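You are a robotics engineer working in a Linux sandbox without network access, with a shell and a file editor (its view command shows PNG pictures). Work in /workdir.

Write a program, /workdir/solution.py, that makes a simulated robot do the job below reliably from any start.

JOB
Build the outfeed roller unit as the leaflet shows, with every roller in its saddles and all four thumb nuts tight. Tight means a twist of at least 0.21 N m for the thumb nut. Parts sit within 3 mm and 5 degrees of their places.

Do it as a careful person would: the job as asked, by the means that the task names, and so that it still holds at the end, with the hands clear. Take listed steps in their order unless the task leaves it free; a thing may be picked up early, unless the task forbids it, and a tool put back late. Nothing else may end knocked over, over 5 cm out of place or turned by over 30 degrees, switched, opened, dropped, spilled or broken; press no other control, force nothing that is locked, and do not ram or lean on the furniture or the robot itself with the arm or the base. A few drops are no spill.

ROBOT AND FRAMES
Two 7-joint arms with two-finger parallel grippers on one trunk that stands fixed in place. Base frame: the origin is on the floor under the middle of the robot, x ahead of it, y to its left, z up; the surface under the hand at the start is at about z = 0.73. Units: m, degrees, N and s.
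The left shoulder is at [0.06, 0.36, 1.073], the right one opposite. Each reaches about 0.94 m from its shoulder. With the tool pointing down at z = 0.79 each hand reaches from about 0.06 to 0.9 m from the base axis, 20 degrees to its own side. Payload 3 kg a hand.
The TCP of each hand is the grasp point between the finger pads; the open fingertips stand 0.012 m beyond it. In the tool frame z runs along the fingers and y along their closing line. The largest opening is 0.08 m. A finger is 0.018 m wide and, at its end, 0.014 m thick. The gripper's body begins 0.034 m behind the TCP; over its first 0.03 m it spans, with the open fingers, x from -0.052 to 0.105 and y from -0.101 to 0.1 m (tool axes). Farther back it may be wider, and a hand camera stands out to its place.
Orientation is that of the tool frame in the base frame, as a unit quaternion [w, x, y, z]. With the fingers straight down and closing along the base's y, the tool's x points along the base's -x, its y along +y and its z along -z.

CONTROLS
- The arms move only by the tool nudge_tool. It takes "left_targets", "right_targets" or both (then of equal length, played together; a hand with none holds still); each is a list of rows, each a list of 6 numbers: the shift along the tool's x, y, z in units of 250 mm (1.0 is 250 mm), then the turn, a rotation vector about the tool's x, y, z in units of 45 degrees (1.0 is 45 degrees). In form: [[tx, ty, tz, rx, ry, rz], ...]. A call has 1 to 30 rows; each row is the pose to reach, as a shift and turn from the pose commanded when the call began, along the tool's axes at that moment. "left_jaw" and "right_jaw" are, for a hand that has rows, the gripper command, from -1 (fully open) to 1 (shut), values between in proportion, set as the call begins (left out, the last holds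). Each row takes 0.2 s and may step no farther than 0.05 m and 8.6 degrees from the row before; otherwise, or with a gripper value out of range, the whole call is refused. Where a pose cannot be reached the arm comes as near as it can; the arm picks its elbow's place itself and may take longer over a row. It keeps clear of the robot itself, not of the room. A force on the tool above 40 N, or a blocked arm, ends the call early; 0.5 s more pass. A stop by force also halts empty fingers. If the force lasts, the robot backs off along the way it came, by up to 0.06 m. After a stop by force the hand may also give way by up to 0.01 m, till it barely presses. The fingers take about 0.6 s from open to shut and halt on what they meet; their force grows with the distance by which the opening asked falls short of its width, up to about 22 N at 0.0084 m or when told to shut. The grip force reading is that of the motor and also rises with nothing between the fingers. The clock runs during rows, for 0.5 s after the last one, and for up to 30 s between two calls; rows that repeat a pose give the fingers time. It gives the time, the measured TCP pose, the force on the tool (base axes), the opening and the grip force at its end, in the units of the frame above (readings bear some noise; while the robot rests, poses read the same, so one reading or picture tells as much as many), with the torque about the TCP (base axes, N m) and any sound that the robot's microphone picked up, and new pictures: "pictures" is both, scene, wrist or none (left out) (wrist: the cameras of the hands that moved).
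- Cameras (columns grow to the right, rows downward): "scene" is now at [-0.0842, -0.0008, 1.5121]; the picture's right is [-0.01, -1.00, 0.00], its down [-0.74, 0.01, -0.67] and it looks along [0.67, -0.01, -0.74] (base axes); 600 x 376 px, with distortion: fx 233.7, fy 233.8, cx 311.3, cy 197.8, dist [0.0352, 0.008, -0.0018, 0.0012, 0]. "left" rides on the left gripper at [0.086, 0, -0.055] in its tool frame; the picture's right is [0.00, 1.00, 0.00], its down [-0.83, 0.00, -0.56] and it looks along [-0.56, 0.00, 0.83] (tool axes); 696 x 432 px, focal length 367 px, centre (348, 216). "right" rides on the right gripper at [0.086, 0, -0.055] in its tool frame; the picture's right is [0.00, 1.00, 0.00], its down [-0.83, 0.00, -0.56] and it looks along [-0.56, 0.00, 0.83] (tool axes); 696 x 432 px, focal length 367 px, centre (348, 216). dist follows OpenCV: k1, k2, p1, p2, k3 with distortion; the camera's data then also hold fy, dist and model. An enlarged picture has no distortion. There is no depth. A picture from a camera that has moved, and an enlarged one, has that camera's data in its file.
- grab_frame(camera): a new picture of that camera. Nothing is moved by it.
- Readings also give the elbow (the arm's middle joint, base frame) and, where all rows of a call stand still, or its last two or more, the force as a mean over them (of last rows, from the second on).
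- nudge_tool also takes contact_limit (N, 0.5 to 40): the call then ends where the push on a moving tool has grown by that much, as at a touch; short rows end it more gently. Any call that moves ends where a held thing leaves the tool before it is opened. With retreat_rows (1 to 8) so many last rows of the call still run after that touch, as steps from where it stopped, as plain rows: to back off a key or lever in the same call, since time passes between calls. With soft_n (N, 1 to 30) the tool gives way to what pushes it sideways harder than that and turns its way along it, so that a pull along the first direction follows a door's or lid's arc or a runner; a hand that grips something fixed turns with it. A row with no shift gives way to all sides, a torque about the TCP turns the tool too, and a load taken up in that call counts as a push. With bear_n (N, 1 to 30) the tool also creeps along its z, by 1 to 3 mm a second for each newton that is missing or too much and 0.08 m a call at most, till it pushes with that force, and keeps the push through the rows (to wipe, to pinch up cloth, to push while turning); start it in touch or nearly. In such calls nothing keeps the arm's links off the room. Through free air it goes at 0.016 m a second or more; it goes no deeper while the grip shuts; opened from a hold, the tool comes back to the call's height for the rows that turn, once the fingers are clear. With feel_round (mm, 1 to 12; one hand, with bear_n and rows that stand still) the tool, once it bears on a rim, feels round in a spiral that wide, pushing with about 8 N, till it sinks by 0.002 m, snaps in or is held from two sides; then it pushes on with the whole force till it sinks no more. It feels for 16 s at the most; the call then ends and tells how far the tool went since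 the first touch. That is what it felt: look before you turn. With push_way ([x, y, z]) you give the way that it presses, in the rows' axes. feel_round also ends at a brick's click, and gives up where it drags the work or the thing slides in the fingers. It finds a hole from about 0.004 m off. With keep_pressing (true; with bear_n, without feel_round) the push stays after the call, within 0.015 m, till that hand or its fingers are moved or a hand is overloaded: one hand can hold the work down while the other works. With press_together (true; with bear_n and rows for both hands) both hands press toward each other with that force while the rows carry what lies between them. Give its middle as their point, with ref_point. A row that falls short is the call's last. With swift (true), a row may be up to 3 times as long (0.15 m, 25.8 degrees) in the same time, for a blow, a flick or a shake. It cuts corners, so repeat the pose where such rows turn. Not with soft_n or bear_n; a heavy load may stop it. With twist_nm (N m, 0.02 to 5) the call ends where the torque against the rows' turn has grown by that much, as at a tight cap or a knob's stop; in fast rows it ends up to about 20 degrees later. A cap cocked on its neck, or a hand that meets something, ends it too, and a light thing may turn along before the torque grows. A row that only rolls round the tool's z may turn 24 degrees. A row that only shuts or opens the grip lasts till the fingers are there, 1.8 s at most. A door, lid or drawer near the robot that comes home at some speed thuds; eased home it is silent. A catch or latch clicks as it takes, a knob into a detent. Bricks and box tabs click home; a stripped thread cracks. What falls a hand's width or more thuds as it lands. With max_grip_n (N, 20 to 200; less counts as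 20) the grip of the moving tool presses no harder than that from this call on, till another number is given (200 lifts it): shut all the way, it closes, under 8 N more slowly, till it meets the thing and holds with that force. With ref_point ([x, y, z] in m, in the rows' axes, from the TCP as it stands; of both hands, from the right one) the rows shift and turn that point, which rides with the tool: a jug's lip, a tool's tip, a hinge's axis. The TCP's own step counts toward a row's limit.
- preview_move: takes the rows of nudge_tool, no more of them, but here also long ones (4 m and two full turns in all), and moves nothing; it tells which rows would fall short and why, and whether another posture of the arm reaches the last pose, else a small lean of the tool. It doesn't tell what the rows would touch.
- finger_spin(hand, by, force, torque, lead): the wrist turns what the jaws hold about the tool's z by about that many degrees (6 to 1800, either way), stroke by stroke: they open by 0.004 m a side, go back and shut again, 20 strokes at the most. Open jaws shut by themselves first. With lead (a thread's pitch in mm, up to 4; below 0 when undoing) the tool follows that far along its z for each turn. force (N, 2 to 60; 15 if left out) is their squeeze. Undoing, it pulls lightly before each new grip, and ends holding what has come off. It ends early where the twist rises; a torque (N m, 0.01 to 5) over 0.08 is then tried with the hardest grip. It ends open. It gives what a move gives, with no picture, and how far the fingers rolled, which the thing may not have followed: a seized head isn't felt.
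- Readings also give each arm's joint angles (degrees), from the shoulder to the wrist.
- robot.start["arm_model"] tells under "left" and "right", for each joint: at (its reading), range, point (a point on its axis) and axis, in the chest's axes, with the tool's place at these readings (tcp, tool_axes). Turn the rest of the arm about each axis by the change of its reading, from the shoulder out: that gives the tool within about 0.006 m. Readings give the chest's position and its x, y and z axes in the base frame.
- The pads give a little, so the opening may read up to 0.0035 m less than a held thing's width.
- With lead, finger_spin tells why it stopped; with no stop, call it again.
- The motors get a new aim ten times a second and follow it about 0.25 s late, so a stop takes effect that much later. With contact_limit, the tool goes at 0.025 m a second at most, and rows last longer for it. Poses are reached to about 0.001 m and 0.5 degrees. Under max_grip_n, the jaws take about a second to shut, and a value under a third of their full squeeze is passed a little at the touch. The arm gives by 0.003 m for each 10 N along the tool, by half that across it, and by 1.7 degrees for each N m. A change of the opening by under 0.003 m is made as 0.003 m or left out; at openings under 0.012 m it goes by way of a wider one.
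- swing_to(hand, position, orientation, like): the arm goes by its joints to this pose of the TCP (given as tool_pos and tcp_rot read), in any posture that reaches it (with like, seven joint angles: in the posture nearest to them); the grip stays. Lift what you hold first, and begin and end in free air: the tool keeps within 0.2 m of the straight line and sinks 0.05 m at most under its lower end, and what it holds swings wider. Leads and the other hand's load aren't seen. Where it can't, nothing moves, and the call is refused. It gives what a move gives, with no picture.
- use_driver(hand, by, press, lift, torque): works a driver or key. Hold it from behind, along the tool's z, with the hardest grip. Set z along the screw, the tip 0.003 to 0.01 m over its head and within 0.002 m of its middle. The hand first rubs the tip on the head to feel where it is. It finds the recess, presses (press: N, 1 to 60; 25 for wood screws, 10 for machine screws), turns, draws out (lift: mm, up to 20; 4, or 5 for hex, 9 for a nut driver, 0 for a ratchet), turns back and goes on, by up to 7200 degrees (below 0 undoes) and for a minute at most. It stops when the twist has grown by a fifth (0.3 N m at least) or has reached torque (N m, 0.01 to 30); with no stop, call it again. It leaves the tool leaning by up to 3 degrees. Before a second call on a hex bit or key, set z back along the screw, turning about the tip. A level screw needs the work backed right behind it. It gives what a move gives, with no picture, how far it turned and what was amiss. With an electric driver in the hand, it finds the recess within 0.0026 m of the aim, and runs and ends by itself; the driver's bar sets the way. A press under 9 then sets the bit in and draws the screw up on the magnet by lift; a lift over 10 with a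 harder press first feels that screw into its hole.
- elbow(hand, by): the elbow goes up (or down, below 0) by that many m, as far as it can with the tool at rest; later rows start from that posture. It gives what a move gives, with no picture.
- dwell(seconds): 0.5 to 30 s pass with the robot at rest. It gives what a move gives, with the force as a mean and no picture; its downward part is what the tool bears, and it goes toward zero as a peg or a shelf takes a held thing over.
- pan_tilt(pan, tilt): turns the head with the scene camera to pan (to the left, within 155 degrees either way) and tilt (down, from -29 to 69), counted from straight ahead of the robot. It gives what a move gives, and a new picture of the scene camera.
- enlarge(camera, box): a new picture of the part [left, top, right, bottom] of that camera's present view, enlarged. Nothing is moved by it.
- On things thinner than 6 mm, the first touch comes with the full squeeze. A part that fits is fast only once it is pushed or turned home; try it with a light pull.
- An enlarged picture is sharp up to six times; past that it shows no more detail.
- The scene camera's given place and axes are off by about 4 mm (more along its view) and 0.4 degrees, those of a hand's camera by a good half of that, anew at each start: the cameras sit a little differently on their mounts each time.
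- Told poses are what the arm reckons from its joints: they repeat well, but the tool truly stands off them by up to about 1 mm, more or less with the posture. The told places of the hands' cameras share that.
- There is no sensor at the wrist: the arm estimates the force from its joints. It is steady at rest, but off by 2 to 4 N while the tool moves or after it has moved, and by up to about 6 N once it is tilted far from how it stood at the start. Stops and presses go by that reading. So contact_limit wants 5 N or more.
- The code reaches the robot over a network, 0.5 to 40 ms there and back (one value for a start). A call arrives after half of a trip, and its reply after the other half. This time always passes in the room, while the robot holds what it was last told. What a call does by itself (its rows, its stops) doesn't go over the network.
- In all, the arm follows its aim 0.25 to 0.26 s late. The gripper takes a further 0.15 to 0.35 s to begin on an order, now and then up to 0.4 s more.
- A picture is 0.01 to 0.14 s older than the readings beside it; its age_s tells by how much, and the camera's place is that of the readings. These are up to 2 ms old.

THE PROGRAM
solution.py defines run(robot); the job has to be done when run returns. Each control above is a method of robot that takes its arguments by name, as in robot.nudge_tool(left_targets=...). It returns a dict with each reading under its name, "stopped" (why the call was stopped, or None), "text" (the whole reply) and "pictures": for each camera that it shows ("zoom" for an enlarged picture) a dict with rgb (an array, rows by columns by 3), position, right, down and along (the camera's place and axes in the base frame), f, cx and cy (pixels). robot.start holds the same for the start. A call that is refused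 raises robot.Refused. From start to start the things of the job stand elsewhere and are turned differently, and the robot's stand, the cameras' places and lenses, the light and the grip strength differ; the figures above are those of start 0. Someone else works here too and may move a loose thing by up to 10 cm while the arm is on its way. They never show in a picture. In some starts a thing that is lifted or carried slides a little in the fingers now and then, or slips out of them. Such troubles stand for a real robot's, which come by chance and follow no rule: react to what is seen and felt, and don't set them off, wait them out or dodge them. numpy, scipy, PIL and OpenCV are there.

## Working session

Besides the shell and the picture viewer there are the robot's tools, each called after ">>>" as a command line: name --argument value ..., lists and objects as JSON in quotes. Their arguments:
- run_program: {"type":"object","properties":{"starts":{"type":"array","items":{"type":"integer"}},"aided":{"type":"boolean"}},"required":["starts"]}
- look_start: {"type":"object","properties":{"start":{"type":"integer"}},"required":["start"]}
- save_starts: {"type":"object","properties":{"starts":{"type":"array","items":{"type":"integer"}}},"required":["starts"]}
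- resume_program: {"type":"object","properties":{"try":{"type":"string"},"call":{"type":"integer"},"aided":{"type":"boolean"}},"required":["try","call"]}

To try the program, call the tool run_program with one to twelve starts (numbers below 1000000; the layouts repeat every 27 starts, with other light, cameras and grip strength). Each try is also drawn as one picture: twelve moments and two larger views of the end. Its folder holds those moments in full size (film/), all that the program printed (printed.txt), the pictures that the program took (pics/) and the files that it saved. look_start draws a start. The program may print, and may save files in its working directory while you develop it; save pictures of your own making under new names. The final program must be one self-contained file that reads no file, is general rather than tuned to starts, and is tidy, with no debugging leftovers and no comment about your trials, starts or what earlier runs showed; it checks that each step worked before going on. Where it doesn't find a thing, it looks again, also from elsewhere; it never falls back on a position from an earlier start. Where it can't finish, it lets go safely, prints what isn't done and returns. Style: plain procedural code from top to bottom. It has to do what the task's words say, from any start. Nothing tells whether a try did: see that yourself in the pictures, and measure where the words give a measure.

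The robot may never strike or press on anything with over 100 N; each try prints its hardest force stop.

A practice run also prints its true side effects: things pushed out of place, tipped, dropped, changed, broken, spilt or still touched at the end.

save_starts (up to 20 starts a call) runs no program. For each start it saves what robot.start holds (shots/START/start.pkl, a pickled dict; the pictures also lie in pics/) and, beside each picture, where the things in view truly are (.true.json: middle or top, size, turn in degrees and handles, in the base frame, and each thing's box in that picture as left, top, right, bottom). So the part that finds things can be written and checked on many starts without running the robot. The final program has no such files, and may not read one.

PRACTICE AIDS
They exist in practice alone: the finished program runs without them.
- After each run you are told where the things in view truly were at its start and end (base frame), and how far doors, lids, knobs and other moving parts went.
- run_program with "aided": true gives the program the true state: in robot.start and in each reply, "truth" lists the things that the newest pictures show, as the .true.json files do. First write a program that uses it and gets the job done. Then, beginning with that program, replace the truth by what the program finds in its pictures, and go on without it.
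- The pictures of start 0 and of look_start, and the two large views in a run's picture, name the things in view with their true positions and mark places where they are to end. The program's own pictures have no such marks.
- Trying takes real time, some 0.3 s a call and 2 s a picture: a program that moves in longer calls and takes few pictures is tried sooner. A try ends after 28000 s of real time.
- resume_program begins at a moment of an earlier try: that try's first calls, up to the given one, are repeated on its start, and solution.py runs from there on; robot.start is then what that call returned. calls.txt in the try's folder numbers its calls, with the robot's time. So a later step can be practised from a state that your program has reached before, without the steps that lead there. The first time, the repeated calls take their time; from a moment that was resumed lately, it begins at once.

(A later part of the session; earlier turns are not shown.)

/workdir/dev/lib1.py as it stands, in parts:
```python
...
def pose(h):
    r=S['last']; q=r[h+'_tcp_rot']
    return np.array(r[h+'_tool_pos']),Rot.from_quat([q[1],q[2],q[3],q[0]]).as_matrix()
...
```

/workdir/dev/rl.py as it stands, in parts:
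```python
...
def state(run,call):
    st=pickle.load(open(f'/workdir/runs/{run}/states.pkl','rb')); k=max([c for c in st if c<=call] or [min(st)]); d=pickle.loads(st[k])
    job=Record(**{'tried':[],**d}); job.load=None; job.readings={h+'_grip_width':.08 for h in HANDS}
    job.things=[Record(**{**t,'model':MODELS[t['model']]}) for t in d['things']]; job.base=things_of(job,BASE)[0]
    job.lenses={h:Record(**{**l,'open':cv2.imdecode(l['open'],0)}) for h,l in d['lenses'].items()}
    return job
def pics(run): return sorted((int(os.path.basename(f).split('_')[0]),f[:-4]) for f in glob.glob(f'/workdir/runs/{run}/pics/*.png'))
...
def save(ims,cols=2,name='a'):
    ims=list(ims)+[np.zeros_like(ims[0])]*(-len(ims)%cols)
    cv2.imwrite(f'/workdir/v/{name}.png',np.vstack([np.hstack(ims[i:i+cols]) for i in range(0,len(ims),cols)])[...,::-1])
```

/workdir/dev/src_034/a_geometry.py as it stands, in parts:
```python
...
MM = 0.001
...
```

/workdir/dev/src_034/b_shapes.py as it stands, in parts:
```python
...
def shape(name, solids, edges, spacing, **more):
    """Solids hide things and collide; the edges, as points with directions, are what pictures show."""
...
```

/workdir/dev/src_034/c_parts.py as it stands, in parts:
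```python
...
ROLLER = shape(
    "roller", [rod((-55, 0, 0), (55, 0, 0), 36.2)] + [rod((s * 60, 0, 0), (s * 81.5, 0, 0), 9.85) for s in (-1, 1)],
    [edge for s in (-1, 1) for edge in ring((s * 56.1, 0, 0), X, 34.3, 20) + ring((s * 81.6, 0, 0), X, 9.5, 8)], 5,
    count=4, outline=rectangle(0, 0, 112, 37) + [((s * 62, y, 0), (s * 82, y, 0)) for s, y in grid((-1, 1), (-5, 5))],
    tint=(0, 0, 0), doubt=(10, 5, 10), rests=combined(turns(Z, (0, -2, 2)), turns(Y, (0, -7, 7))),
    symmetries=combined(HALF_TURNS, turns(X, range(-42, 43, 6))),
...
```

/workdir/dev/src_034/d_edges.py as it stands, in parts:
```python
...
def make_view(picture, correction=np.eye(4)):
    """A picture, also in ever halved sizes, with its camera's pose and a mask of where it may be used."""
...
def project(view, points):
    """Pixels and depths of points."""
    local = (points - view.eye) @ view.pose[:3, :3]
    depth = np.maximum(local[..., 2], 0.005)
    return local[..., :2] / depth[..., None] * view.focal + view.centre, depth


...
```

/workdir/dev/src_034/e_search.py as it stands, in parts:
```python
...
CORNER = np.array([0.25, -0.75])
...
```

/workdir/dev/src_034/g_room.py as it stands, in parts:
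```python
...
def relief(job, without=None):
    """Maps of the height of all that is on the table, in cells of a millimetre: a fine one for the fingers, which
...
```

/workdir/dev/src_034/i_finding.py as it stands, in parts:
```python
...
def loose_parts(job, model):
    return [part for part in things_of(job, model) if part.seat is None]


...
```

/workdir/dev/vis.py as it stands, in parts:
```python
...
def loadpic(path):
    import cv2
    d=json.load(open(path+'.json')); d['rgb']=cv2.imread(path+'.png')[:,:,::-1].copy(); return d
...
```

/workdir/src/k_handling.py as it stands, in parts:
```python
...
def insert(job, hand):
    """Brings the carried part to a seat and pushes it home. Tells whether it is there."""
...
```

```bash
cd /workdir; cat src/f_motion.py src/g_room.py src/h_looking.py
```

```text
# ---------------------------------------------------------------- moving the arms

HANDS = ("left", "right")
SIDE = {"left": 1, "right": -1}
DOWN = np.diag([-1.0, 1.0, -1.0])
FULL_OPENING = 0.08


class Stuck(Exception):
    """An arm can't be got out of the way."""


def other_hand(hand):
    return HANDS[hand == "left"]


def note(job, reply):
    job.readings.update(reply)
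    return reply


def tool_pose(job, hand):
    w, x, y, z = job.readings[hand + "_tcp_rot"]
    return frame(job.readings[hand + "_tool_pos"], Rotation.from_quat([x, y, z, w]).as_matrix())


def opening(job, hand):
    return job.readings[hand + "_grip_width"]


def tool_turn(yaw=0, pitch=0):
    """Fingers down, with the camera towards the robot at yaw 0; pitch lifts the camera's side."""
    return turn(Z, yaw) @ DOWN @ turn(Y, pitch)


def between(start, end, step=0.045, swing=8.0):
    """The poses that lead from one pose to another in steps of at most that many metres and degrees."""
    shift, twist = (end - start)[:3, 3], Rotation.from_matrix(end[:3, :3] @ start[:3, :3].T).as_rotvec()
    count = int(max(np.linalg.norm(shift) / step, np.degrees(np.linalg.norm(twist)) / swing)) + 1
    shares = np.arange(1, count + 1)[:, None] / count
    return list(frame(start[:3, 3] + shares * shift, rotation_by(shares * twist) @ start[:3, :3]))


def rows_to(job, hand, poses):
    relative = inverse(tool_pose(job, hand)) @ np.array(poses)
    twists = Rotation.from_matrix(relative[:, :3, :3]).as_rotvec(degrees=True)
    return np.c_[relative[:, :3, 3] / 0.25, twists / 45].tolist()


def jaw_order(hand, width):
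    return {} if width is None else {hand + "_jaw": float(np.clip(1 - 2 * width / FULL_OPENING, -1, 1))}


def move(job, hand, *goals, width=None, step=0.045, **options):
    """Takes the tool through the goals. Tells whether it got to the last one without a stop."""
    poses = []
    for start, end in zip((tool_pose(job, hand),) + goals, goals):
        poses += between(start, end, step)
    poses.append(poses[-1])
    for part in np.array_split(poses, (len(poses) + 29) // 30):
        rows = {hand + "_targets": rows_to(job, hand, part)}
        reply = note(job, job.robot.nudge_tool(**rows, **jaw_order(hand, width), **options))
        if reply["stopped"] or distance(tool_pose(job, hand), part[-1]) > 6 * MM:
            return False
    return True


def set_jaws(job, hand, width, **options):
    note(job, job.robot.nudge_tool(**{hand + "_targets": [[0] * 6]}, **jaw_order(hand, width), **options))
    return opening(job, hand)


# ---------------------------------------------------------------- reach and room

WRIST_BACK, WRIST_ASIDE, UPPER_ARM, LOWER_ARM = 0.207, 0.088, 0.3266, 0.3928
FINGER = np.r_[grid((-6, -2, 2, 6), (0, 5, 10, 14.5), (12,)), grid((-9, 9), (0, 5, 10, 14.5), (9, 2, -6)),
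               grid((-10, 0, 10), (8, 21), (-15,)), grid((-11, 0, 11), (12, 27), (-25,))] * MM
PALM = np.r_[grid((-21, -7, 7, 21), np.linspace(-98, 98, 15), (-34,)),
             grid((-30, 30), np.linspace(-98, 98, 15), (-50, -90)),
             grid((-50, -36), (-30, -15, 0, 15, 30), (-35, -75)),
             [(x, y, z) for y in (-12, 0, 12) for x, z in ((45, -62), (60, -62), (76, -60), (95, -47), (108, -68))],
             np.concatenate([48 * spokes(Z, 12) + (0, 0, z) for z in (-115, -150, -190)])] * MM
FOREARM = grid(np.arange(-0.03, 0.25, 0.025), np.arange(-0.1, 0.11, 0.025))


def wrist_of(job, hand, poses):
    fingers = poses[..., :3, 2]
    behind = poses[..., :3, 3] - WRIST_BACK * fingers
    return behind + WRIST_ASIDE * unit(np.cross(fingers, np.cross(job.shoulders[hand] - behind, fingers)))


def lean_of(poses):
    return arc(-poses[..., 2, 2])


def posture(job, hand, poses):
    """Roughly the joint angles at which an arm, with its elbow up, holds the tool at these poses."""
    out = wrist_of(job, hand, poses) - job.shoulders[hand]
    stretch, out = np.linalg.norm(out, axis=-1), unit(out)
    at_shoulder, at_wrist = (arc((near ** 2 + stretch ** 2 - far ** 2) / (2 * near * stretch))
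                             for near, far in ((UPPER_ARM, LOWER_ARM), (LOWER_ARM, UPPER_ARM)))
    heading = -SIDE[hand] * np.degrees(np.arctan2(out[..., 1], out[..., 0]))
    local = np.einsum("...i,...ij->...j", out, poses[..., :3, :3])
    roll = SIDE[hand] * np.degrees(np.arctan2(-local[..., 1], -local[..., 0]))
    return np.stack([heading, arc(out[..., 2]) - at_shoulder - 14.6, 0 * roll, at_shoulder + at_wrist + 26.7, 0 * roll,
                     arc(local[..., 2]) - at_wrist - 12.1, (roll + 225) % 360 - 225], axis=-1)


def strain(job, hand, poses):
    """How awkward tool poses are for an arm; infinite where it can't take them."""
    stretch, lean = np.linalg.norm(wrist_of(job, hand, poses) - job.shoulders[hand], axis=-1), lean_of(poses)
    joints = posture(job, hand, poses)
    bend, roll = joints[..., 5], abs(joints[..., 6] + 45)
    cost = ((lean / 25) ** 2 + (np.maximum(stretch - 0.68, 0) / 0.018) ** 2 + (np.maximum(roll - 90, 0) / 40) ** 2
            + np.maximum(9 - bend, 0) * lean / 400)
    possible = ((stretch < UPPER_ARM + LOWER_ARM - 2 * MM) & (stretch > 0.27) & (roll < 148) & (bend > -25)
                & (lean < 56) & (SIDE[hand] * poses[..., 1, 3] > -0.25))
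    return np.where(possible, cost, np.inf)


def within_reach(job, pose):
    """An upright pose, tipped by up to 3 degrees towards the nearer shoulder if it is at the very end of reach."""
    out = min(((pose[:3, 3] - shoulder) * (1, 1, 0) for shoulder in job.shoulders.values()), key=np.linalg.norm)
    excess = np.linalg.norm(out) - (UPPER_ARM + LOWER_ARM + WRIST_ASIDE - 0.012)
    tip = rotation_by(np.cross(unit(out), Z) * np.clip(excess / WRIST_BACK, 0, 0.052))
    return frame(pose[:3, 3], tip @ pose[:3, :3])


def relief(job, without=None):
    """Maps of the height of all that is on the table, in cells of a millimetre: a fine one for the fingers, which
    leaves one thing out, and a coarse one for the rest of the hand."""
    heights = np.full(np.round(np.multiply(CELLS, CELL / MM)).astype(int), job.floor, np.float32)
    for thing in job.things:
        if thing is not without:
            emboss(heights, thing)
    fine = cv2.dilate(heights, np.ones((5, 5)))
    if without in job.things:
        emboss(heights, without)
    return Record(fine=fine, coarse=cv2.dilate(heights, np.ones((17, 17))))


def emboss(heights, thing):
    for solid in (moved_solid(solid, thing.pose) for solid in thing.model.solids):
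        cells = (solid.corners[:, :2] - CORNER) / MM
        low, high = (np.clip(ends, 0, heights.shape).astype(int) for ends in (cells.min(0), cells.max(0) + 2))
        x, y = (CORNER[i] + np.arange(low[i], high[i]) * MM for i in (0, 1))
        upward = solid.normals[:, 2] + 1e-6
        levels = (solid.offsets - x[:, None, None] * solid.normals[:, 0] - y[:, None] * solid.normals[:, 1]) / upward
        top, bottom = levels[..., upward > 0].min(-1), levels[..., upward < 0].max(-1)
        part = heights[low[0]:high[0], low[1]:high[1]]
        np.maximum(part, np.where(top > bottom, top, 0), out=part, casting="unsafe")


def heights_at(heights, points):
    cells = np.clip(np.round((points[..., :2] - CORNER) / MM).astype(int), 0, np.subtract(heights.shape, 1))
    return heights[cells[..., 0], cells[..., 1]]


def height_over(heights, points):
    return (points[..., 2] - heights_at(heights, points)).min(-1)


def finger_room(maps, poses, widths):
    one = FINGER + np.multiply.outer(np.divide(widths, 2), Y)[..., None, :]
    return height_over(maps.fine, apply(poses, np.concatenate([one, one * (1, -1, 1)], axis=-2))) - 1.2 * MM


def headroom(job, hand, maps, poses, widths):
    """How far the tool could sink from these poses before fingers, palm or forearm come too near to something."""
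    wrist = wrist_of(job, hand, poses)[..., None, :]
    back = unit(job.shoulders[hand] - wrist)
    underside = wrist + FOREARM[:, :1] * back + FOREARM[:, 1:] * unit(np.cross(back, Z)) - 0.06 * Z
    body = np.concatenate([apply(poses, PALM), underside], axis=-2)
    return np.minimum(finger_room(maps, poses, widths), height_over(maps.coarse, body) - 3 * MM)


def room_for(job, hand, maps, poses, width):
    """The headroom of a hand, together with the part that it carries."""
    room = headroom(job, hand, maps, poses, width)
    if job.load is None:
        return room
    body = np.r_[job.load.model.points, job.load.model.corners]
    return np.minimum(room, height_over(maps.coarse, apply(poses @ job.load.held, body)))


def swing_over(job, hand, goal):
    """Rises and swings the arm over a goal, so high that hand and load pass over all even if they tilt on the way.
    Tells whether it got there."""
    start, span = tool_pose(job, hand), 0.1
    if job.load is not None:
        span = max(np.linalg.norm(apply(job.load.held, job.load.model.corners), axis=1).max(), span)
    level = job.floor + 0.17 + span * np.sin(np.radians(min(lean_of(start) + lean_of(goal), 90)))
    if start[2, 3] < level - 0.01:
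        move(job, hand, raised(start, level - start[2, 3]))
        if job.readings["stopped"] or tool_pose(job, hand)[2, 3] < level - 0.04:
            return False
    over = raised(goal, max(level - goal[2, 3], 0))
    try:
        note(job, job.robot.swing_to(hand=hand, position=over[:3, 3].tolist(), like=posture(job, hand, over).tolist(),
                                     orientation=np.roll(Rotation.from_matrix(over[:3, :3]).as_quat(), 1).tolist()))
    except job.robot.Refused:
        job.readings["stopped"] = None
    return distance(tool_pose(job, hand), over) < 0.01


def park(job, hand):
    """Takes an arm to its place of rest. Where no swing leads there, it lifts its elbow and begins the way straight."""
    home = frame((0.35, 0.5 * SIDE[hand], 1.05), tool_turn())
    for _ in range(4):
        if distance(tool_pose(job, hand), home) < 0.02 or swing_over(job, hand, home) and move(job, hand, home):
            return
        note(job, job.robot.elbow(hand=hand, by=0.3))
        start = tool_pose(job, hand)
        move(job, hand, raised(start, 0.05), *between(raised(start, 0.05), raised(home, 0.05))[:4])
    raise Stuck(f"the {hand} arm doesn't get to its place of rest")


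def travel(job, hand, goal, width=None, clearance=-np.inf):
    """Parks the other arm and goes to a goal, which is raised till it has that clearance. A short way is taken as low
    as things allow, a long one by a swing, if need be from the place of rest. Tells whether it got there."""
    park(job, other_hand(hand))
    start, maps, wide = tool_pose(job, hand), relief(job), max(opening(job, hand), width or 0)
    goal = raised(goal, max(clearance - room_for(job, hand, maps, goal, wide), 0))
    if np.linalg.norm((goal - start)[:2, 3]) < 0.12 and angle_of(start[:3, :3].T @ goal[:3, :3]) < 25:
        lift = 6 * MM - room_for(job, hand, maps, np.array([start] + between(start, goal, 0.006, 2)), wide).min()
        detour = [raised(start, lift), raised(goal, lift)] if lift > 0 else []
        return move(job, hand, *detour, goal, width=width, step=0.03)
    if not swing_over(job, hand, goal):
        if job.readings["stopped"]:
            return False
        park(job, hand)
        if not swing_over(job, hand, goal):
            return False
    return move(job, hand, goal, width=width, step=0.04)


# ---------------------------------------------------------------- looking

def tool_view(job, hand, picture):
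    """A view through a hand's camera, without the fingers, and with the tool's pose at that moment."""
    view = make_view(picture, job.corrections[hand])
    view.tool = view.pose @ inverse(job.mounts[hand] @ job.corrections[hand])
    half = opening(job, hand) / 2 / MM
    finger = [grid((-10.5, 10.5), half + np.array([-1, 16]), (-8, 13)),
              np.r_[grid((-11, 11), half + np.array([5, 17]), (-5,)),
                    grid((-13, 13), half + np.array([11, 30]), (-25, -34))]]
    return masked_view(view, [apply(view.tool, corners * (1, side, 1) * MM) for corners in finger for side in (-1, 1)])


def in_tool_frame(view):
    return moved_view(view, inverse(view.tool))


def picture_from(job, hand, reply):
    """A hand camera's picture, with its place reckoned from the tool's reading, by which the arm is steered."""
    (picture,) = note(job, reply)["pictures"].values()
    return {**picture, "position": (tool_pose(job, hand) @ job.mounts[hand])[:3, 3]}


def snap(job, hand):
    return tool_view(job, hand, picture_from(job, hand, job.robot.grab_frame(camera=hand)))


def look_from(job, hand, pose):
    """A view from that pose, or from over it, with the empty fingers wide open."""
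    travel(job, hand, pose, FULL_OPENING, clearance=0.012)
    if opening(job, hand) < FULL_OPENING - 2 * MM:
        set_jaws(job, hand, FULL_OPENING)
    return snap(job, hand)


def joined(left, right):
    """Two pictures side by side, the second made as bright as the first along the seam."""
    return np.hstack([left, right * np.median((left[:, -1] + 1.0) / (right[:, 0] + 1.0))])


def doubled_picture(job, hand):
    """A picture of twice the camera's resolution, put together from its four enlarged quarters."""
    high, wide = (size // 2 for size in job.lenses[hand].open.shape)
    quarters = [picture_from(job, hand, job.robot.enlarge(camera=hand, box=[left, top, left + wide, top + high]))
                for top in (0, high) for left in (0, wide)]
    halves = [joined(left["rgb"], right["rgb"]).swapaxes(0, 1) for left, right in (quarters[:2], quarters[2:])]
    return {**quarters[0], "rgb": np.ascontiguousarray(joined(*halves).swapaxes(0, 1).clip(0, 255), np.uint8)}


def calibrate(job, hand, pictures):
    """Finds how a hand's camera really sits, from where its pictures show the open fingers."""
    job.shots[hand] = (job.shots[hand] + pictures)[-8:]
    mount = job.mounts[hand]
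    views = [moved_view(view, mount @ inverse(view.pose)) for view in map(make_view, job.shots[hand])]
    starts = frame(grid((-3.5, 0, 3.5), (-3.5, 0, 3.5), (-6, -2, 2, 6)) @ mount[:3, :3].T * MM)
    fingers = best_fit(views, FINGERS, starts, tolerance=0.15 * MM, reaches=(2.5, 1.6, 1, 0.6, 0.4, 0.3),
                       trust=(4, 4, 4, 0.2, 0.2, 0.2), prior=np.eye(4))
    job.corrections[hand] = inverse(mount) @ inverse(fingers.pose) @ mount


def viewpoints(job, points, height, need):
    """Hands and tool poses, at about that height, from which the cameras see each point as often as needed."""
    low, high = points.min(0) - 0.25 * height, points.max(0) + 0.25 * height
    eyes = np.c_[job.chance.uniform(low[:2], high[:2], (2500, 2)), np.full(2500, job.floor + height)]
    turned = tool_turn(job.chance.uniform(0, 360, 2500), job.chance.uniform(0, 35, 2500))
    maps, offers = relief(job), []
    for hand in HANDS:
        lens = job.lenses[hand]
        poses = frame(eyes - turned @ lens.eye, turned)
        cost = strain(job, hand, poses)
        usable = cost < 4
        usable[usable] = headroom(job, hand, maps, poses[usable], FULL_OPENING) > 0.03
        seen = in_sight(lens, project(lens, apply(inverse(poses[usable]), points))[0])
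        seen &= np.linalg.norm(points - eyes[usable, None], axis=-1) < 1.45 * height
        offers += zip([hand] * len(seen), poses[usable], eyes[usable], seen, 1 - 0.03 * cost[usable])
    hands, poses, eyes, seen, worth = (np.array(column) for column in zip(*offers))
    wanted, chosen = np.full(len(points), float(need)), []
    while len(chosen) < 16:
        gain = seen @ np.maximum(wanted, 0) * worth * np.where(hands == job.hand, 1.1, 1)
        if gain.max() < 0.04 * len(points):
            break
        best = gain.argmax()
        chosen.append((str(hands[best]), poses[best]))
        wanted -= seen[best]
        worth = worth * np.clip(np.linalg.norm(eyes - eyes[best], axis=-1) / (0.45 * height), 0, 1)
    return sorted(chosen, key=lambda choice: (choice[0] != job.hand, SIDE[choice[0]] * choice[1][1, 3]))


def look_over(job, points, height, need):
    """Views of the points from several places; from high up they are taken at double resolution."""
    views = []
    for hand, group in itertools.groupby(viewpoints(job, points, height, need), key=lambda choice: choice[0]):
        job.hand, shots = hand, []
        for _, pose in group:
            if height < 0.25:
                views.append(look_from(job, hand, pose))
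            else:
                travel(job, hand, pose, FULL_OPENING)
                shots.append(doubled_picture(job, hand))
        if shots:
            calibrate(job, hand, shots)
            views += [tool_view(job, hand, picture) for picture in shots]
    return views
```

```bash
cd /workdir; cat /tmp/m2.txt; cat dev/rl.py | head -60; ls v/mc*
```

```text
saddle 240 none 0 >16 99 >40 2
034_start15 17 [ 978.  -335.9  737.8] [ 0.  0. -1.] inf
034_start15 26 [ 956.2 -290.7  737.8] [ 0.  0. -1.] inf
034_start15 29 [ 979.  -374.9  737.8] [0. 0. 1.] inf
034_start19 1 [ 937.7 -151.3  736.3] [0. 0. 1.] inf
034_start19 10 [861.  -82.5 745.3] [0. 0. 1.] inf
034_start19 14 [941.  -79.  736.3] [0. 0. 1.] inf
034_start19 17 [ 929.6 -115.8  736.3] [0. 0. 1.] inf
034_start19 18 [ 929.7 -180.   736.3] [ 0.  0. -1.] inf
034_start19 27 [ 944.8 -242.3  736.3] [ 0.  0. -1.] inf
thumb nut 180 none 9 >16 93 >40 16
import sys; sys.path.insert(0,'/workdir/dev')
from d10 import *
import cv2
np.set_printoptions(precision=2,suppress=True,linewidth=200)
MODELS = {m.name: m for m in (*PARTS, BASE, MAT, RACK, STICKS, LEAFLET)}
def state(run,call):
    st=pickle.load(open(f'/workdir/runs/{run}/states.pkl','rb')); k=max([c for c in st if c<=call] or [min(st)]); d=pickle.loads(st[k])
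    job=Record(**{'tried':[],**d}); job.load=None; job.readings={h+'_grip_width':.08 for h in HANDS}
    job.things=[Record(**{**t,'model':MODELS[t['model']]}) for t in d['things']]; job.base=things_of(job,BASE)[0]
    job.lenses={h:Record(**{**l,'open':cv2.imdecode(l['open'],0)}) for h,l in d['lenses'].items()}
    return job
def pics(run): return sorted((int(os.path.basename(f).split('_')[0]),f[:-4]) for f in glob.glob(f'/workdir/runs/{run}/pics/*.png'))
def getview(job,run,n,w=.08):
    f=pics(run)[n-1][1]; h=f.split('_')[-1]; job.readings[h+'_grip_width']=w
    p=loadpic(f); v=tool_view(job,h,p); v.rgb=p['rgb']; v.hand=h; return v
def crop(v,things,at,half=70,scale=4,gamma=.6,mask=True):
    im=(255*(v.rgb/255.)**gamma).astype(np.uint8)
    if mask: im=np.where(v.open[...,None]>0,im,im//2+np.uint8([0,0,50]))
    im=cv2.resize(im,None,fx=scale,fy=scale,interpolation=cv2.INTER_CUBIC)
    for (m,p),col in zip(things,[(255,0,0),(0,255,0),(0,255,255)]*9): im=draw(g,v,[(m,p)],im,scale,col)
    c=project(v,np.asarray(at))[0]; x,y=(np.clip(c,half,np.array(v.open.shape[::-1])-half)*scale).astype(int); h=half*scale
    return im[y-h:y+h,x-h:x+h]
def mm(v): return np.round(np.asarray(v)*1e3,1)
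def rv(R): return np.round(Rotation.from_matrix(R).as_rotvec(degrees=True),2)
def logview(run,pv):
    f=pics(run)[pv['n']-1][1]; p=loadpic(f); v=make_view(p); vars(v).update({k:x for k,x in pv.items() if k not in('levels','open')}); v.open=cv2.imdecode(pv['open'],0); v.rgb=p['rgb']; return v
def logthings(ts): return [Record(**{**t,'model':MODELS[t['model']]}) for t in ts]
def loadlog(run): return pickle.load(open(f'/workdir/runs/{run}/log.pkl','rb'))
def full(v,things,scale=1.3,gamma=.6):
    im=(255*(v.rgb/255.)**gamma).astype(np.uint8); im=cv2.resize(im,None,fx=scale,fy=scale,interpolation=cv2.INTER_CUBIC)
    for (m,p),col in zip(things,[(255,0,0),(0,255,0),(0,255,255)]*19): im=draw(g,v,[(m,p)],im,scale,col)
    return im
def save(ims,cols=2,name='a'):
    ims=list(ims)+[np.zeros_like(ims[0])]*(-len(ims)%cols)
    cv2.imwrite(f'/workdir/v/{name}.png',np.vstack([np.hstack(ims[i:i+cols]) for i in range(0,len(ims),cols)])[...,::-1])
v/mc_keeper.png
v/mc_nut.png
v/mc_roller.png
```

View /workdir/v/mc_roller.png

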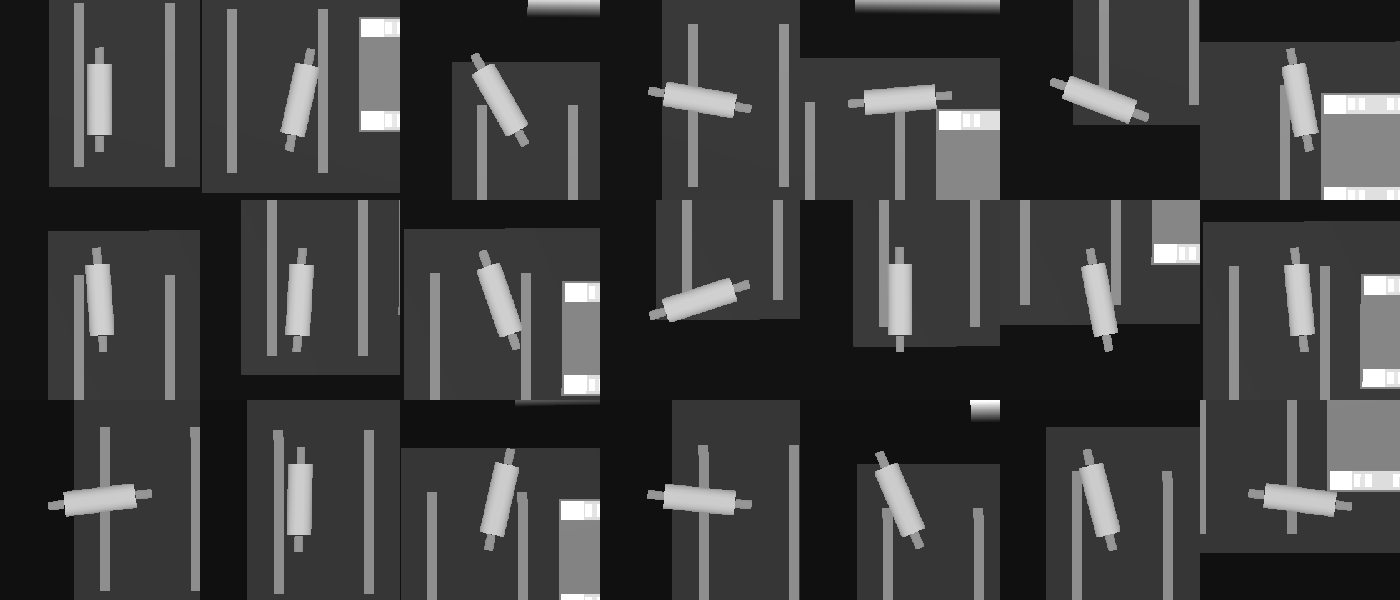

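View /workdir/v/mc_keeper.png

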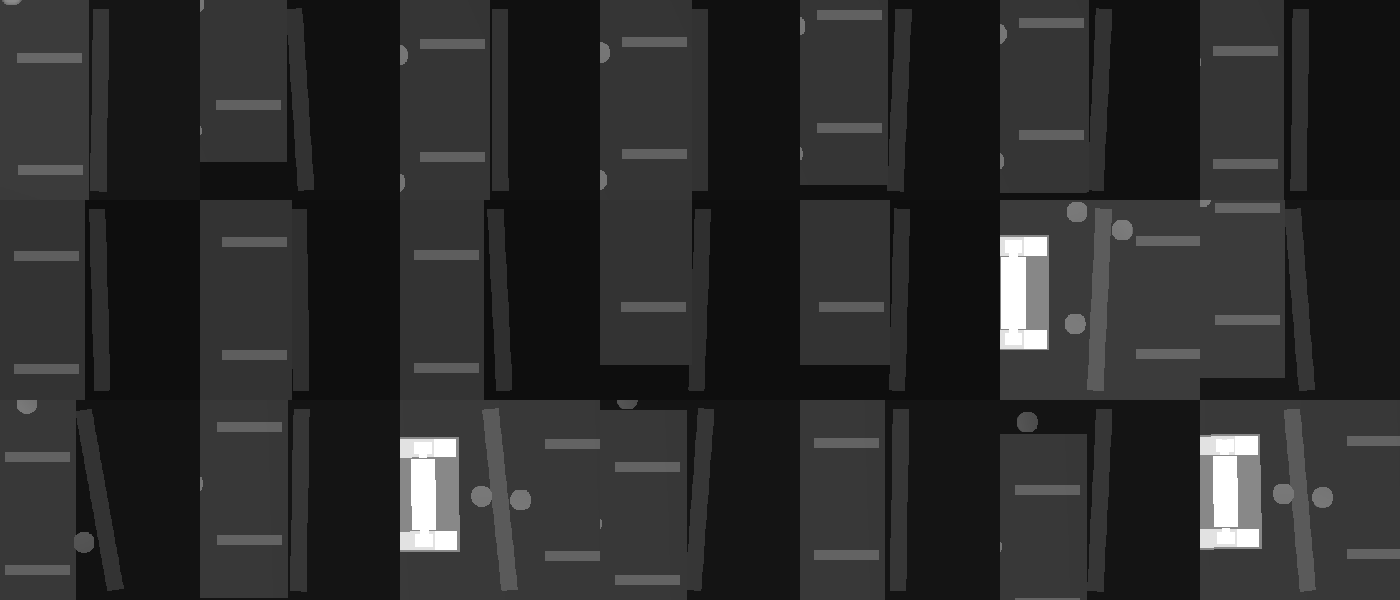

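```bash
cd /workdir; python3 dev/brief.py 034_start14 034_start24 034_start15 | cut -c1-220 | grep -v -E 'saddle' | head -90; ls runs/034_start14 | head -20; ls shots | tr '\n' ' '
```

```text
## 034_start14 (9 plain) 
survey True [sid [60 57] sad [69 64 67 61 60 58 55 54] rol [59 58 56 51] kee [61 55] thu [62 68 70 62] bas [59] mat [77] rol [73] sti [86] lea [61]]
c115 rai (755,-39,756) l c9.0 w32+25 l0 noseat noins:p73 down
c136 rai#1 (476,-25,756) r c1.6 w26+25 l0 S0
c218 sad (410,28,738) u0.1 r c20.3 w24+25 l29 load!w23.7:p103 noins:p103 down
c239 sad#1 (632,-55,766) r c2.3 w24+25 l0 S2
c317 sad (781,-360,749) r c5.7 w16+25 l15 e(0,0,8) felt(-1,-3,-5)
c344 sad#1 (545,50,784) u0.9 r c5.2 w16+25 l6 e(1,0,10) felt(-9,-4,0) e(-4,-2,-5) unit!:p145 unit!:p146 noins:p146 unit!:p148 down +str +str +rol +rol +rol +rol +nut +nut +nut +nut +sad +sad +sad
survey True [sid [71 72] sad [77 75 72 80 82 58 57 51] rol [51 49 49 48] kee [63 71] thu [66 62 68 58] bas [59] mat [79] rol [70] sti [88] lea [61]]
c462 sad (620,-83,766) l c4.2 w16+25 l0 e(0,0,12) felt(0,1,-9) S1
c516 sad (575,-456,744) u0.9 r c4.9 w16+25 l21 S7
c624 rol (739,308,758) NOGRIP
c624 rol#1 (739,308,758) NOGRIP
c624 rol#2 (739,308,758) NOGRIP
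c624 rol#3 (739,308,758) NOGRIP
c624 rol#4 (739,308,758) NOGRIP
c624 rol#5 (739,308,758) NOGRIP +rol searched
c705 rol (739,308,755) NOGRIP
c705 rol#1 (739,308,755) NOGRIP
c705 rol#2 (739,308,755) NOGRIP
c705 rol#3 (739,308,755) NOGRIP
c705 rol#4 (739,308,755) NOGRIP
c705 rol#5 (739,308,755) NOGRIP +rol searched
c785 rol (739,307,756) NOGRIP
c785 rol#1 (739,307,756) NOGRIP
c785 rol#2 (739,307,756) NOGRIP
c785 rol#3 (739,307,756) NOGRIP
c785 rol#4 (739,307,756) NOGRIP
c785 rol#5 (739,307,756) NOGRIP +rol searched
c865 rol (739,308,755) NOGRIP
c865 rol#1 (739,308,755) NOGRIP
c865 rol#2 (739,308,755) NOGRIP
c865 rol#3 (739,308,755) NOGRIP
c865 rol#4 (739,308,755) NOGRIP
c865 rol#5 (739,308,755) NOGRIP +rol searched
c940 rol (739,308,755) NOGRIP
c940 rol#1 (739,308,755) NOGRIP
c940 rol#2 (739,308,755) NOGRIP
c940 rol#3 (739,308,755) NOGRIP
c940 rol#4 (739,308,755) NOGRIP
c940 rol#5 (739,308,755) NOGRIP
Not done: 1 x roller not in place, 2 x keeper strip not in place, 4 x thumb nut not in place
END real 1895
## 034_start24 (9 plain) 
survey True [sid [54 53] sad [63 61 61 59 57 57 57 56] rol [63 63 65] kee [64 58] thu [63 61 60 57] bas [56] mat [75] rol [75] sti [86] lea [62]]
c82 rai (482,10,754) notake:p59
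c87 rai#1 (481,10,756) +rai LOST:p61 notake:p61 searched
c177 sad (491,-177,750) l c4.2 w16+25 l0 e(0,0,10) felt(-6,0,0) S6
c267 sad (635,-262,748) r c4.6 w16+17 l0 e(1,0,9) felt(-5,-2,0) S0
c346 sad (441,-359,748) r c8.5 w24+25 l0 noseat noins:p142 down
c367 sad#1 (554,-208,749) r c4.2 w16+25 l0 S7
c447 rol (485,290,758) l c1.6 w36+25 l0 S0 +rol searched
c552 rol (734,385,756) NOGRIP
c552 rol#1 (734,385,756) NOGRIP
c552 rol#2 (734,385,756) NOGRIP
c552 rol#3 (734,385,756) NOGRIP
c552 rol#4 (734,385,756) NOGRIP
c552 rol#5 (734,385,756) NOGRIP +rol searched
c632 rol (734,385,755) NOGRIP
c632 rol#1 (734,385,755) NOGRIP
c632 rol#2 (734,385,755) NOGRIP
c632 rol#3 (734,385,755) NOGRIP
c632 rol#4 (734,385,755) NOGRIP
c632 rol#5 (734,385,755) NOGRIP +rol searched
c712 rol (733,385,755) NOGRIP
c712 rol#1 (733,385,755) NOGRIP
c712 rol#2 (733,385,755) NOGRIP
c712 rol#3 (733,385,755) NOGRIP
c712 rol#4 (733,385,755) NOGRIP
c712 rol#5 (733,385,755) NOGRIP +rol searched
c786 rol (734,384,755) NOGRIP
c786 rol#1 (734,384,755) NOGRIP
c786 rol#2 (734,384,755) NOGRIP
c786 rol#3 (734,384,755) NOGRIP
c786 rol#4 (734,384,755) NOGRIP
c786 rol#5 (734,384,755) NOGRIP
Not done: 1 x roller not in place, 2 x keeper strip not in place, 4 x thumb nut not in place
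END real 1500
## 034_start15 (12 plain) 
survey True [sid [63 65] sad [62 62 73 65 68 63 61 59] rol [64 63 58 58] kee [63 62] thu [74 70 56 53] bas [66] mat [78] rol [76] sti [87] lea [71]]
c88 rai (855,-90,758) notake:p63
c95 rai#1 (855,-90,757) LOST:p65 notake:p65 +rai searched
c127 rai (836,-57,758) r c9.6 w32+25 l8 noseat noins:p75 down
c148 rai#1 (726,-89,775) r c1.6 w26+25 l0 S1
c174 rai (582,-89,757) notake:p88
c178 rai#1 (582,-90,757) r c6.1 w26+25 l0 S0
c230 sad (520,-86,746) u0.9 l c3.5 w24+25 l23 S3
c258 sad (790,-282,752) r c8.3 w24+25 l14 load!w23.1:p116 noins:p116 e(0,0,7) down
c283 sad#1 (704,-74,767) r c2.5 w24+25 l0 S2
c359 sad (841,-341,750) r c5.1 w16+25 l8 noseat noins:p149 down
calls.txt
film
film.png
log.pkl
pics
printed.txt
solution.py
states.pkl
0 1 10 11 12 13 2 3 4 5 6 7 8 9 
```

View /workdir/v/mc_nut.png

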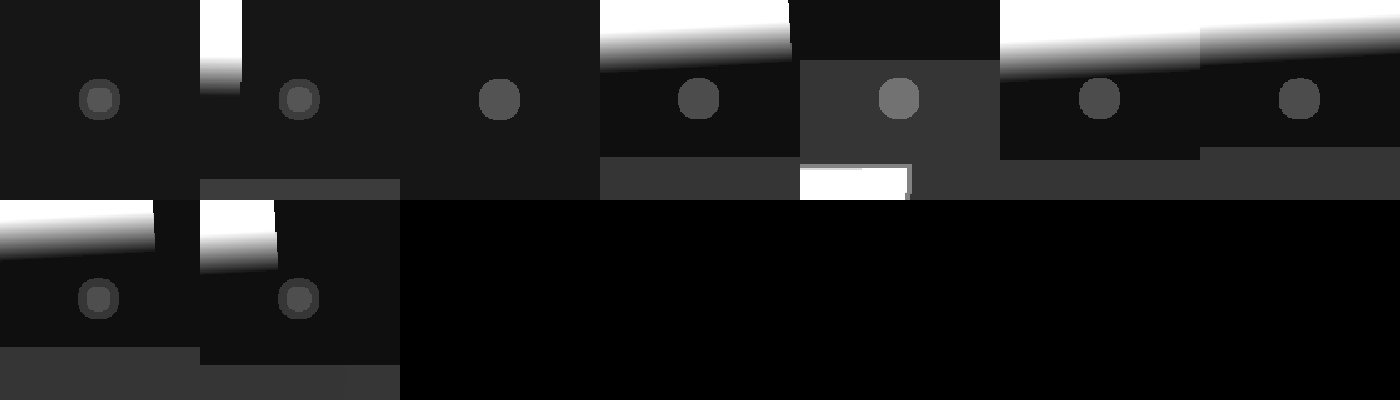

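```bash
cd /workdir; cat > /tmp/t1.py <<'E'
import sys; sys.path.insert(0,'/workdir/dev')
from rl import *
ims=[]
for run,call in (('034_start14',624),('034_start24',552)):
    job=state(run,call); part=loose_parts(job,ROLLER)[0]
    m=relief(job).fine; i,j=((part.pose[:2,3]-CORNER)/MM).astype(int); s=160
    m=np.pad(m,200); hh=np.clip((m[i+200-s:i+200+s,j+200-s:j+200+s]-.725)*4200,0,255).astype(np.uint8)[::-1,::-1]
    ims.append(cv2.resize(np.dstack([hh]*3),(432,432),interpolation=cv2.INTER_NEAREST))
    best=None
    for n,(c,f) in enumerate(pics(run),1):
        if 'zoom' in f and c>call-60 and c<call+100:
            p=loadpic(f); v=make_view(p); uv=project(v,part.pose[:3,3])[0]
            d=np.linalg.norm(uv-np.array(p['rgb'].shape[1::-1])/2)
            if best is None or d<best[0]: best=(d,p,uv)
    d,p,uv=best; x=int(np.clip(uv[0],216,p['rgb'].shape[1]-216)); ims.append((255*(p['rgb'][:432,x-216:x+216]/255.)**.7).astype(np.uint8))
save(ims,4)
E
./py /tmp/t1.py
```

```text
(no output)
```

View /workdir/v/a.png

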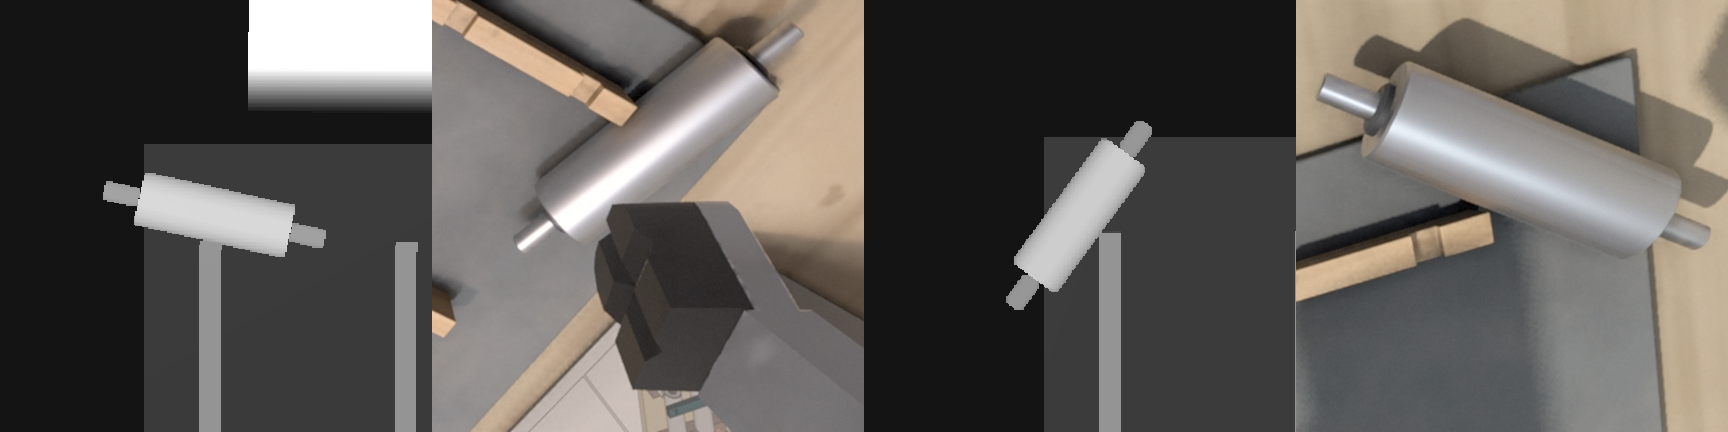

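```bash
cd /workdir; ls runs | wc -l; for r in $(ls runs | grep -E '^0(2[0-9]|3[0-9])_'); do python3 dev/brief.py $r 2>/dev/null | grep -E -A1 'LOST' | grep -E '^c[0-9]+ (rol|kee|thu|nut|rai)' | cut -c1-110 | sed "s/^/$r /"; done | head -120
```

```text
129
020_start2 c356 rai#1 (587,-7,756) l c7.3 w26+11 l15 load!w25.8:p166 noins:p166 +rai? LOST:p168 down searched
020_start2 c373 rai (581,-37,743) u-1.0 l c44.9 w26+25 l8 load!w25.8:p171 noins:p171 down
020_start2 c407 rai#2 (575,-20,743) u-1.0 r c45.4 w26+11 l0 load!w25.5:p181 noins:p181 +rai LOST:p183 down searched
020_start2 c428 rai (593,-58,757) r c13.5 w26+7 l22 noseat noins:p186 down
020_start2 c449 rai#1 (584,-55,757) l c3.4 w26+17 l15 e(0,-2,40) e(-1,2,-9) e(0,-1,3) e(0,2,-6) e(1,0,52) STOP[nudge_tool
020_start5 c367 rai#1 (630,-204,756) r c3.5 w26+11 l0 e(1,0,52) STOP[nudge_tool stopped in row 2 (right hand): it sank an
020_start5 c593 rai (699,30,772) l c8.7 w32+25 l0 noseat noins:p238 STOP[nudge_tool stopped in row 4 (left hand): the for
020_start5 c717 rai (512,16,807) LOST:p296 notake:p296 searched searched searched
023_start27 c903 nut (676,-191,747) u-1.0 LOST:p325 notake:p325 searched +nut searched
023_start27 c1003 nut (676,-190,745) u-1.0 +nut LOST:p377 notake:p377 searched
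023_start27 c1010 nut (676,-191,740) r c35.5 w29+25 l45 noseat noins:p380 +nut LOST:p382 down searched
024_start28 c122 rai#1 (431,60,757) +rai LOST:p75 notake:p75 searched
024_start28 c130 rai (452,104,756) r c9.0 w32+25 l0 noseat noins:p78 down
024_start29 c93 rai#1 (853,59,756) +rai LOST:p65 notake:p65 searched
024_start29 c123 rai (873,88,753) l c10.3 w32+25 l15 noseat noins:p77 down
024_start30 c143 rai#1 (580,-77,751) u-0.0 l c15.4 w32+25 l37 noseat noins:p79 LOST:p81 down +rai searched
024_start30 c186 rai (555,-106,756) r c2.7 w26+17 l7
025_start29 c873 nut#2 (619,-173,742) u-1.0 r c36.2 w29+25 l30 noseat noins:p282 LOST:p284 down +nut searched
025_start29 c918 nut (595,-152,746) u-1.0 r c35.5 w29+25 l45 notake:p292
025_start29 c961 nut#3 (577,-173,746) u-1.0 LOST:p301 notake:p301 +nut? searched
025_start29 c993 nut (578,-174,745) u-1.0 r c36.2 w29+25 l30 noseat noins:p310 LOST:p312 down +nut? searched
025_start29 c1042 nut (554,-191,745) u-1.0 r c35.5 w29+25 l45 e(0,0,3) notake:p320
025_start29 c1085 nut#3 (597,-168,746) u-1.0 LOST:p329 notake:p329 +nut? searched
025_start29 c1119 nut (597,-167,745) u-1.0 l c36.2 w29+25 l30 noseat noins:p338 LOST:p340 down +nut? searched
025_start29 c1166 nut (603,344,745) u-1.0 l c35.5 w29+25 l45 e(0,1,10) notake:p348
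025_start29 c1177 nut#1 (603,344,745) u-1.0 l c36.2 w29+25 l30 noseat noins:p351 LOST:p353 down +nut? searched
025_start29 c1226 nut (555,350,745) u-1.0 l c35.5 w29+25 l45 e(0,0,4) notake:p362
025_start29 c1244 nut#2 (555,349,743) u-1.0 l c36.2 w29+25 l30 noseat noins:p367 LOST:p369 down +nut? searched
025_start29 c1287 nut (553,349,745) u-1.0 l c36.3 w29+25 l45 noseat noins:p378 down
025_start29 c1429 nut (662,-68,781) u0.1 LOST:p411 notake:p411 searched +nut? searched
025_start32 c979 nut (531,-168,745) u-1.0 l c35.5 w29+25 l45 noseat noins:p304 +nut? LOST:p306 down searched
025_start38 c121 rai#1 (480,60,756) +rai LOST:p74 notake:p74 searched
025_start38 c129 rai (495,0,755) r c9.3 w32+25 l0 noseat noins:p77 e(0,0,4) down
028_start30 c93 rai#1 (581,-89,757) +rai LOST:p65 notake:p65 searched
028_start30 c101 rai (606,-105,756) r c9.1 w32+25 l0 noseat noins:p68 down
028_start38 c119 rai#1 (480,60,756) +rai LOST:p74 notake:p74 searched
028_start38 c329 nut (780,-142,746) r c2.3 w29+25 l0 noseat noins:p130 down
030_start62 c588 nut#1 (689,-280,746) +nut LOST:p212 notake:p212 searched
030_start62 c594 nut (804,-216,736) r c9.9 w29+25 l4 noseat noins:p215 down
030_start63 c711 nut (632,-292,746) LOST:p237 notake:p237 +nut searched
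030_start63 c795 nut#1 (461,221,744) r c2.3 w29+25 l0 sp1100 S3 sp1093 S3
030_start66 c658 nut#1 (691,-234,745) LOST:p233 notake:p233 +nut searched
030_start66 c726 nut (801,-254,738) r c10.7 w29+25 l1 noseat noins:p252 down
030_start94 c621 nut (856,-176,736) r c10.9 w29+25 l15 noseat noins:p222 down
032_start55 c93 rai#1 (704,60,757) LOST:p65 notake:p65 +rai searched
032_start55 c407 nut (710,-132,746) r c2.3 w29+25 l0 noseat noins:p129 down
033_start87 c378 nut (578,-138,746) +nut LOST:p136 notake:p136 searched
033_start87 c382 nut (579,-140,744) l c2.3 w29+25 l0 sp1060 S2 LOOSE S2 sp1030 S2 sp185 S2 S2 S2
034_start15 c95 rai#1 (855,-90,757) LOST:p65 notake:p65 +rai searched
034_start15 c127 rai (836,-57,758) r c9.6 w32+25 l8 noseat noins:p75 down
034_start22 c119 rai#1 (465,12,757) LOST:p74 notake:p74 searched +rai searched
034_start22 c224 rai (508,84,756) r c9.1 w32+25 l0 noseat noins:p130 down
034_start24 c87 rai#1 (481,10,756) +rai LOST:p61 notake:p61 searched
034_start25 c595 nut (698,-168,746) r c10.2 w29+25 l8 noseat noins:p214 down
```

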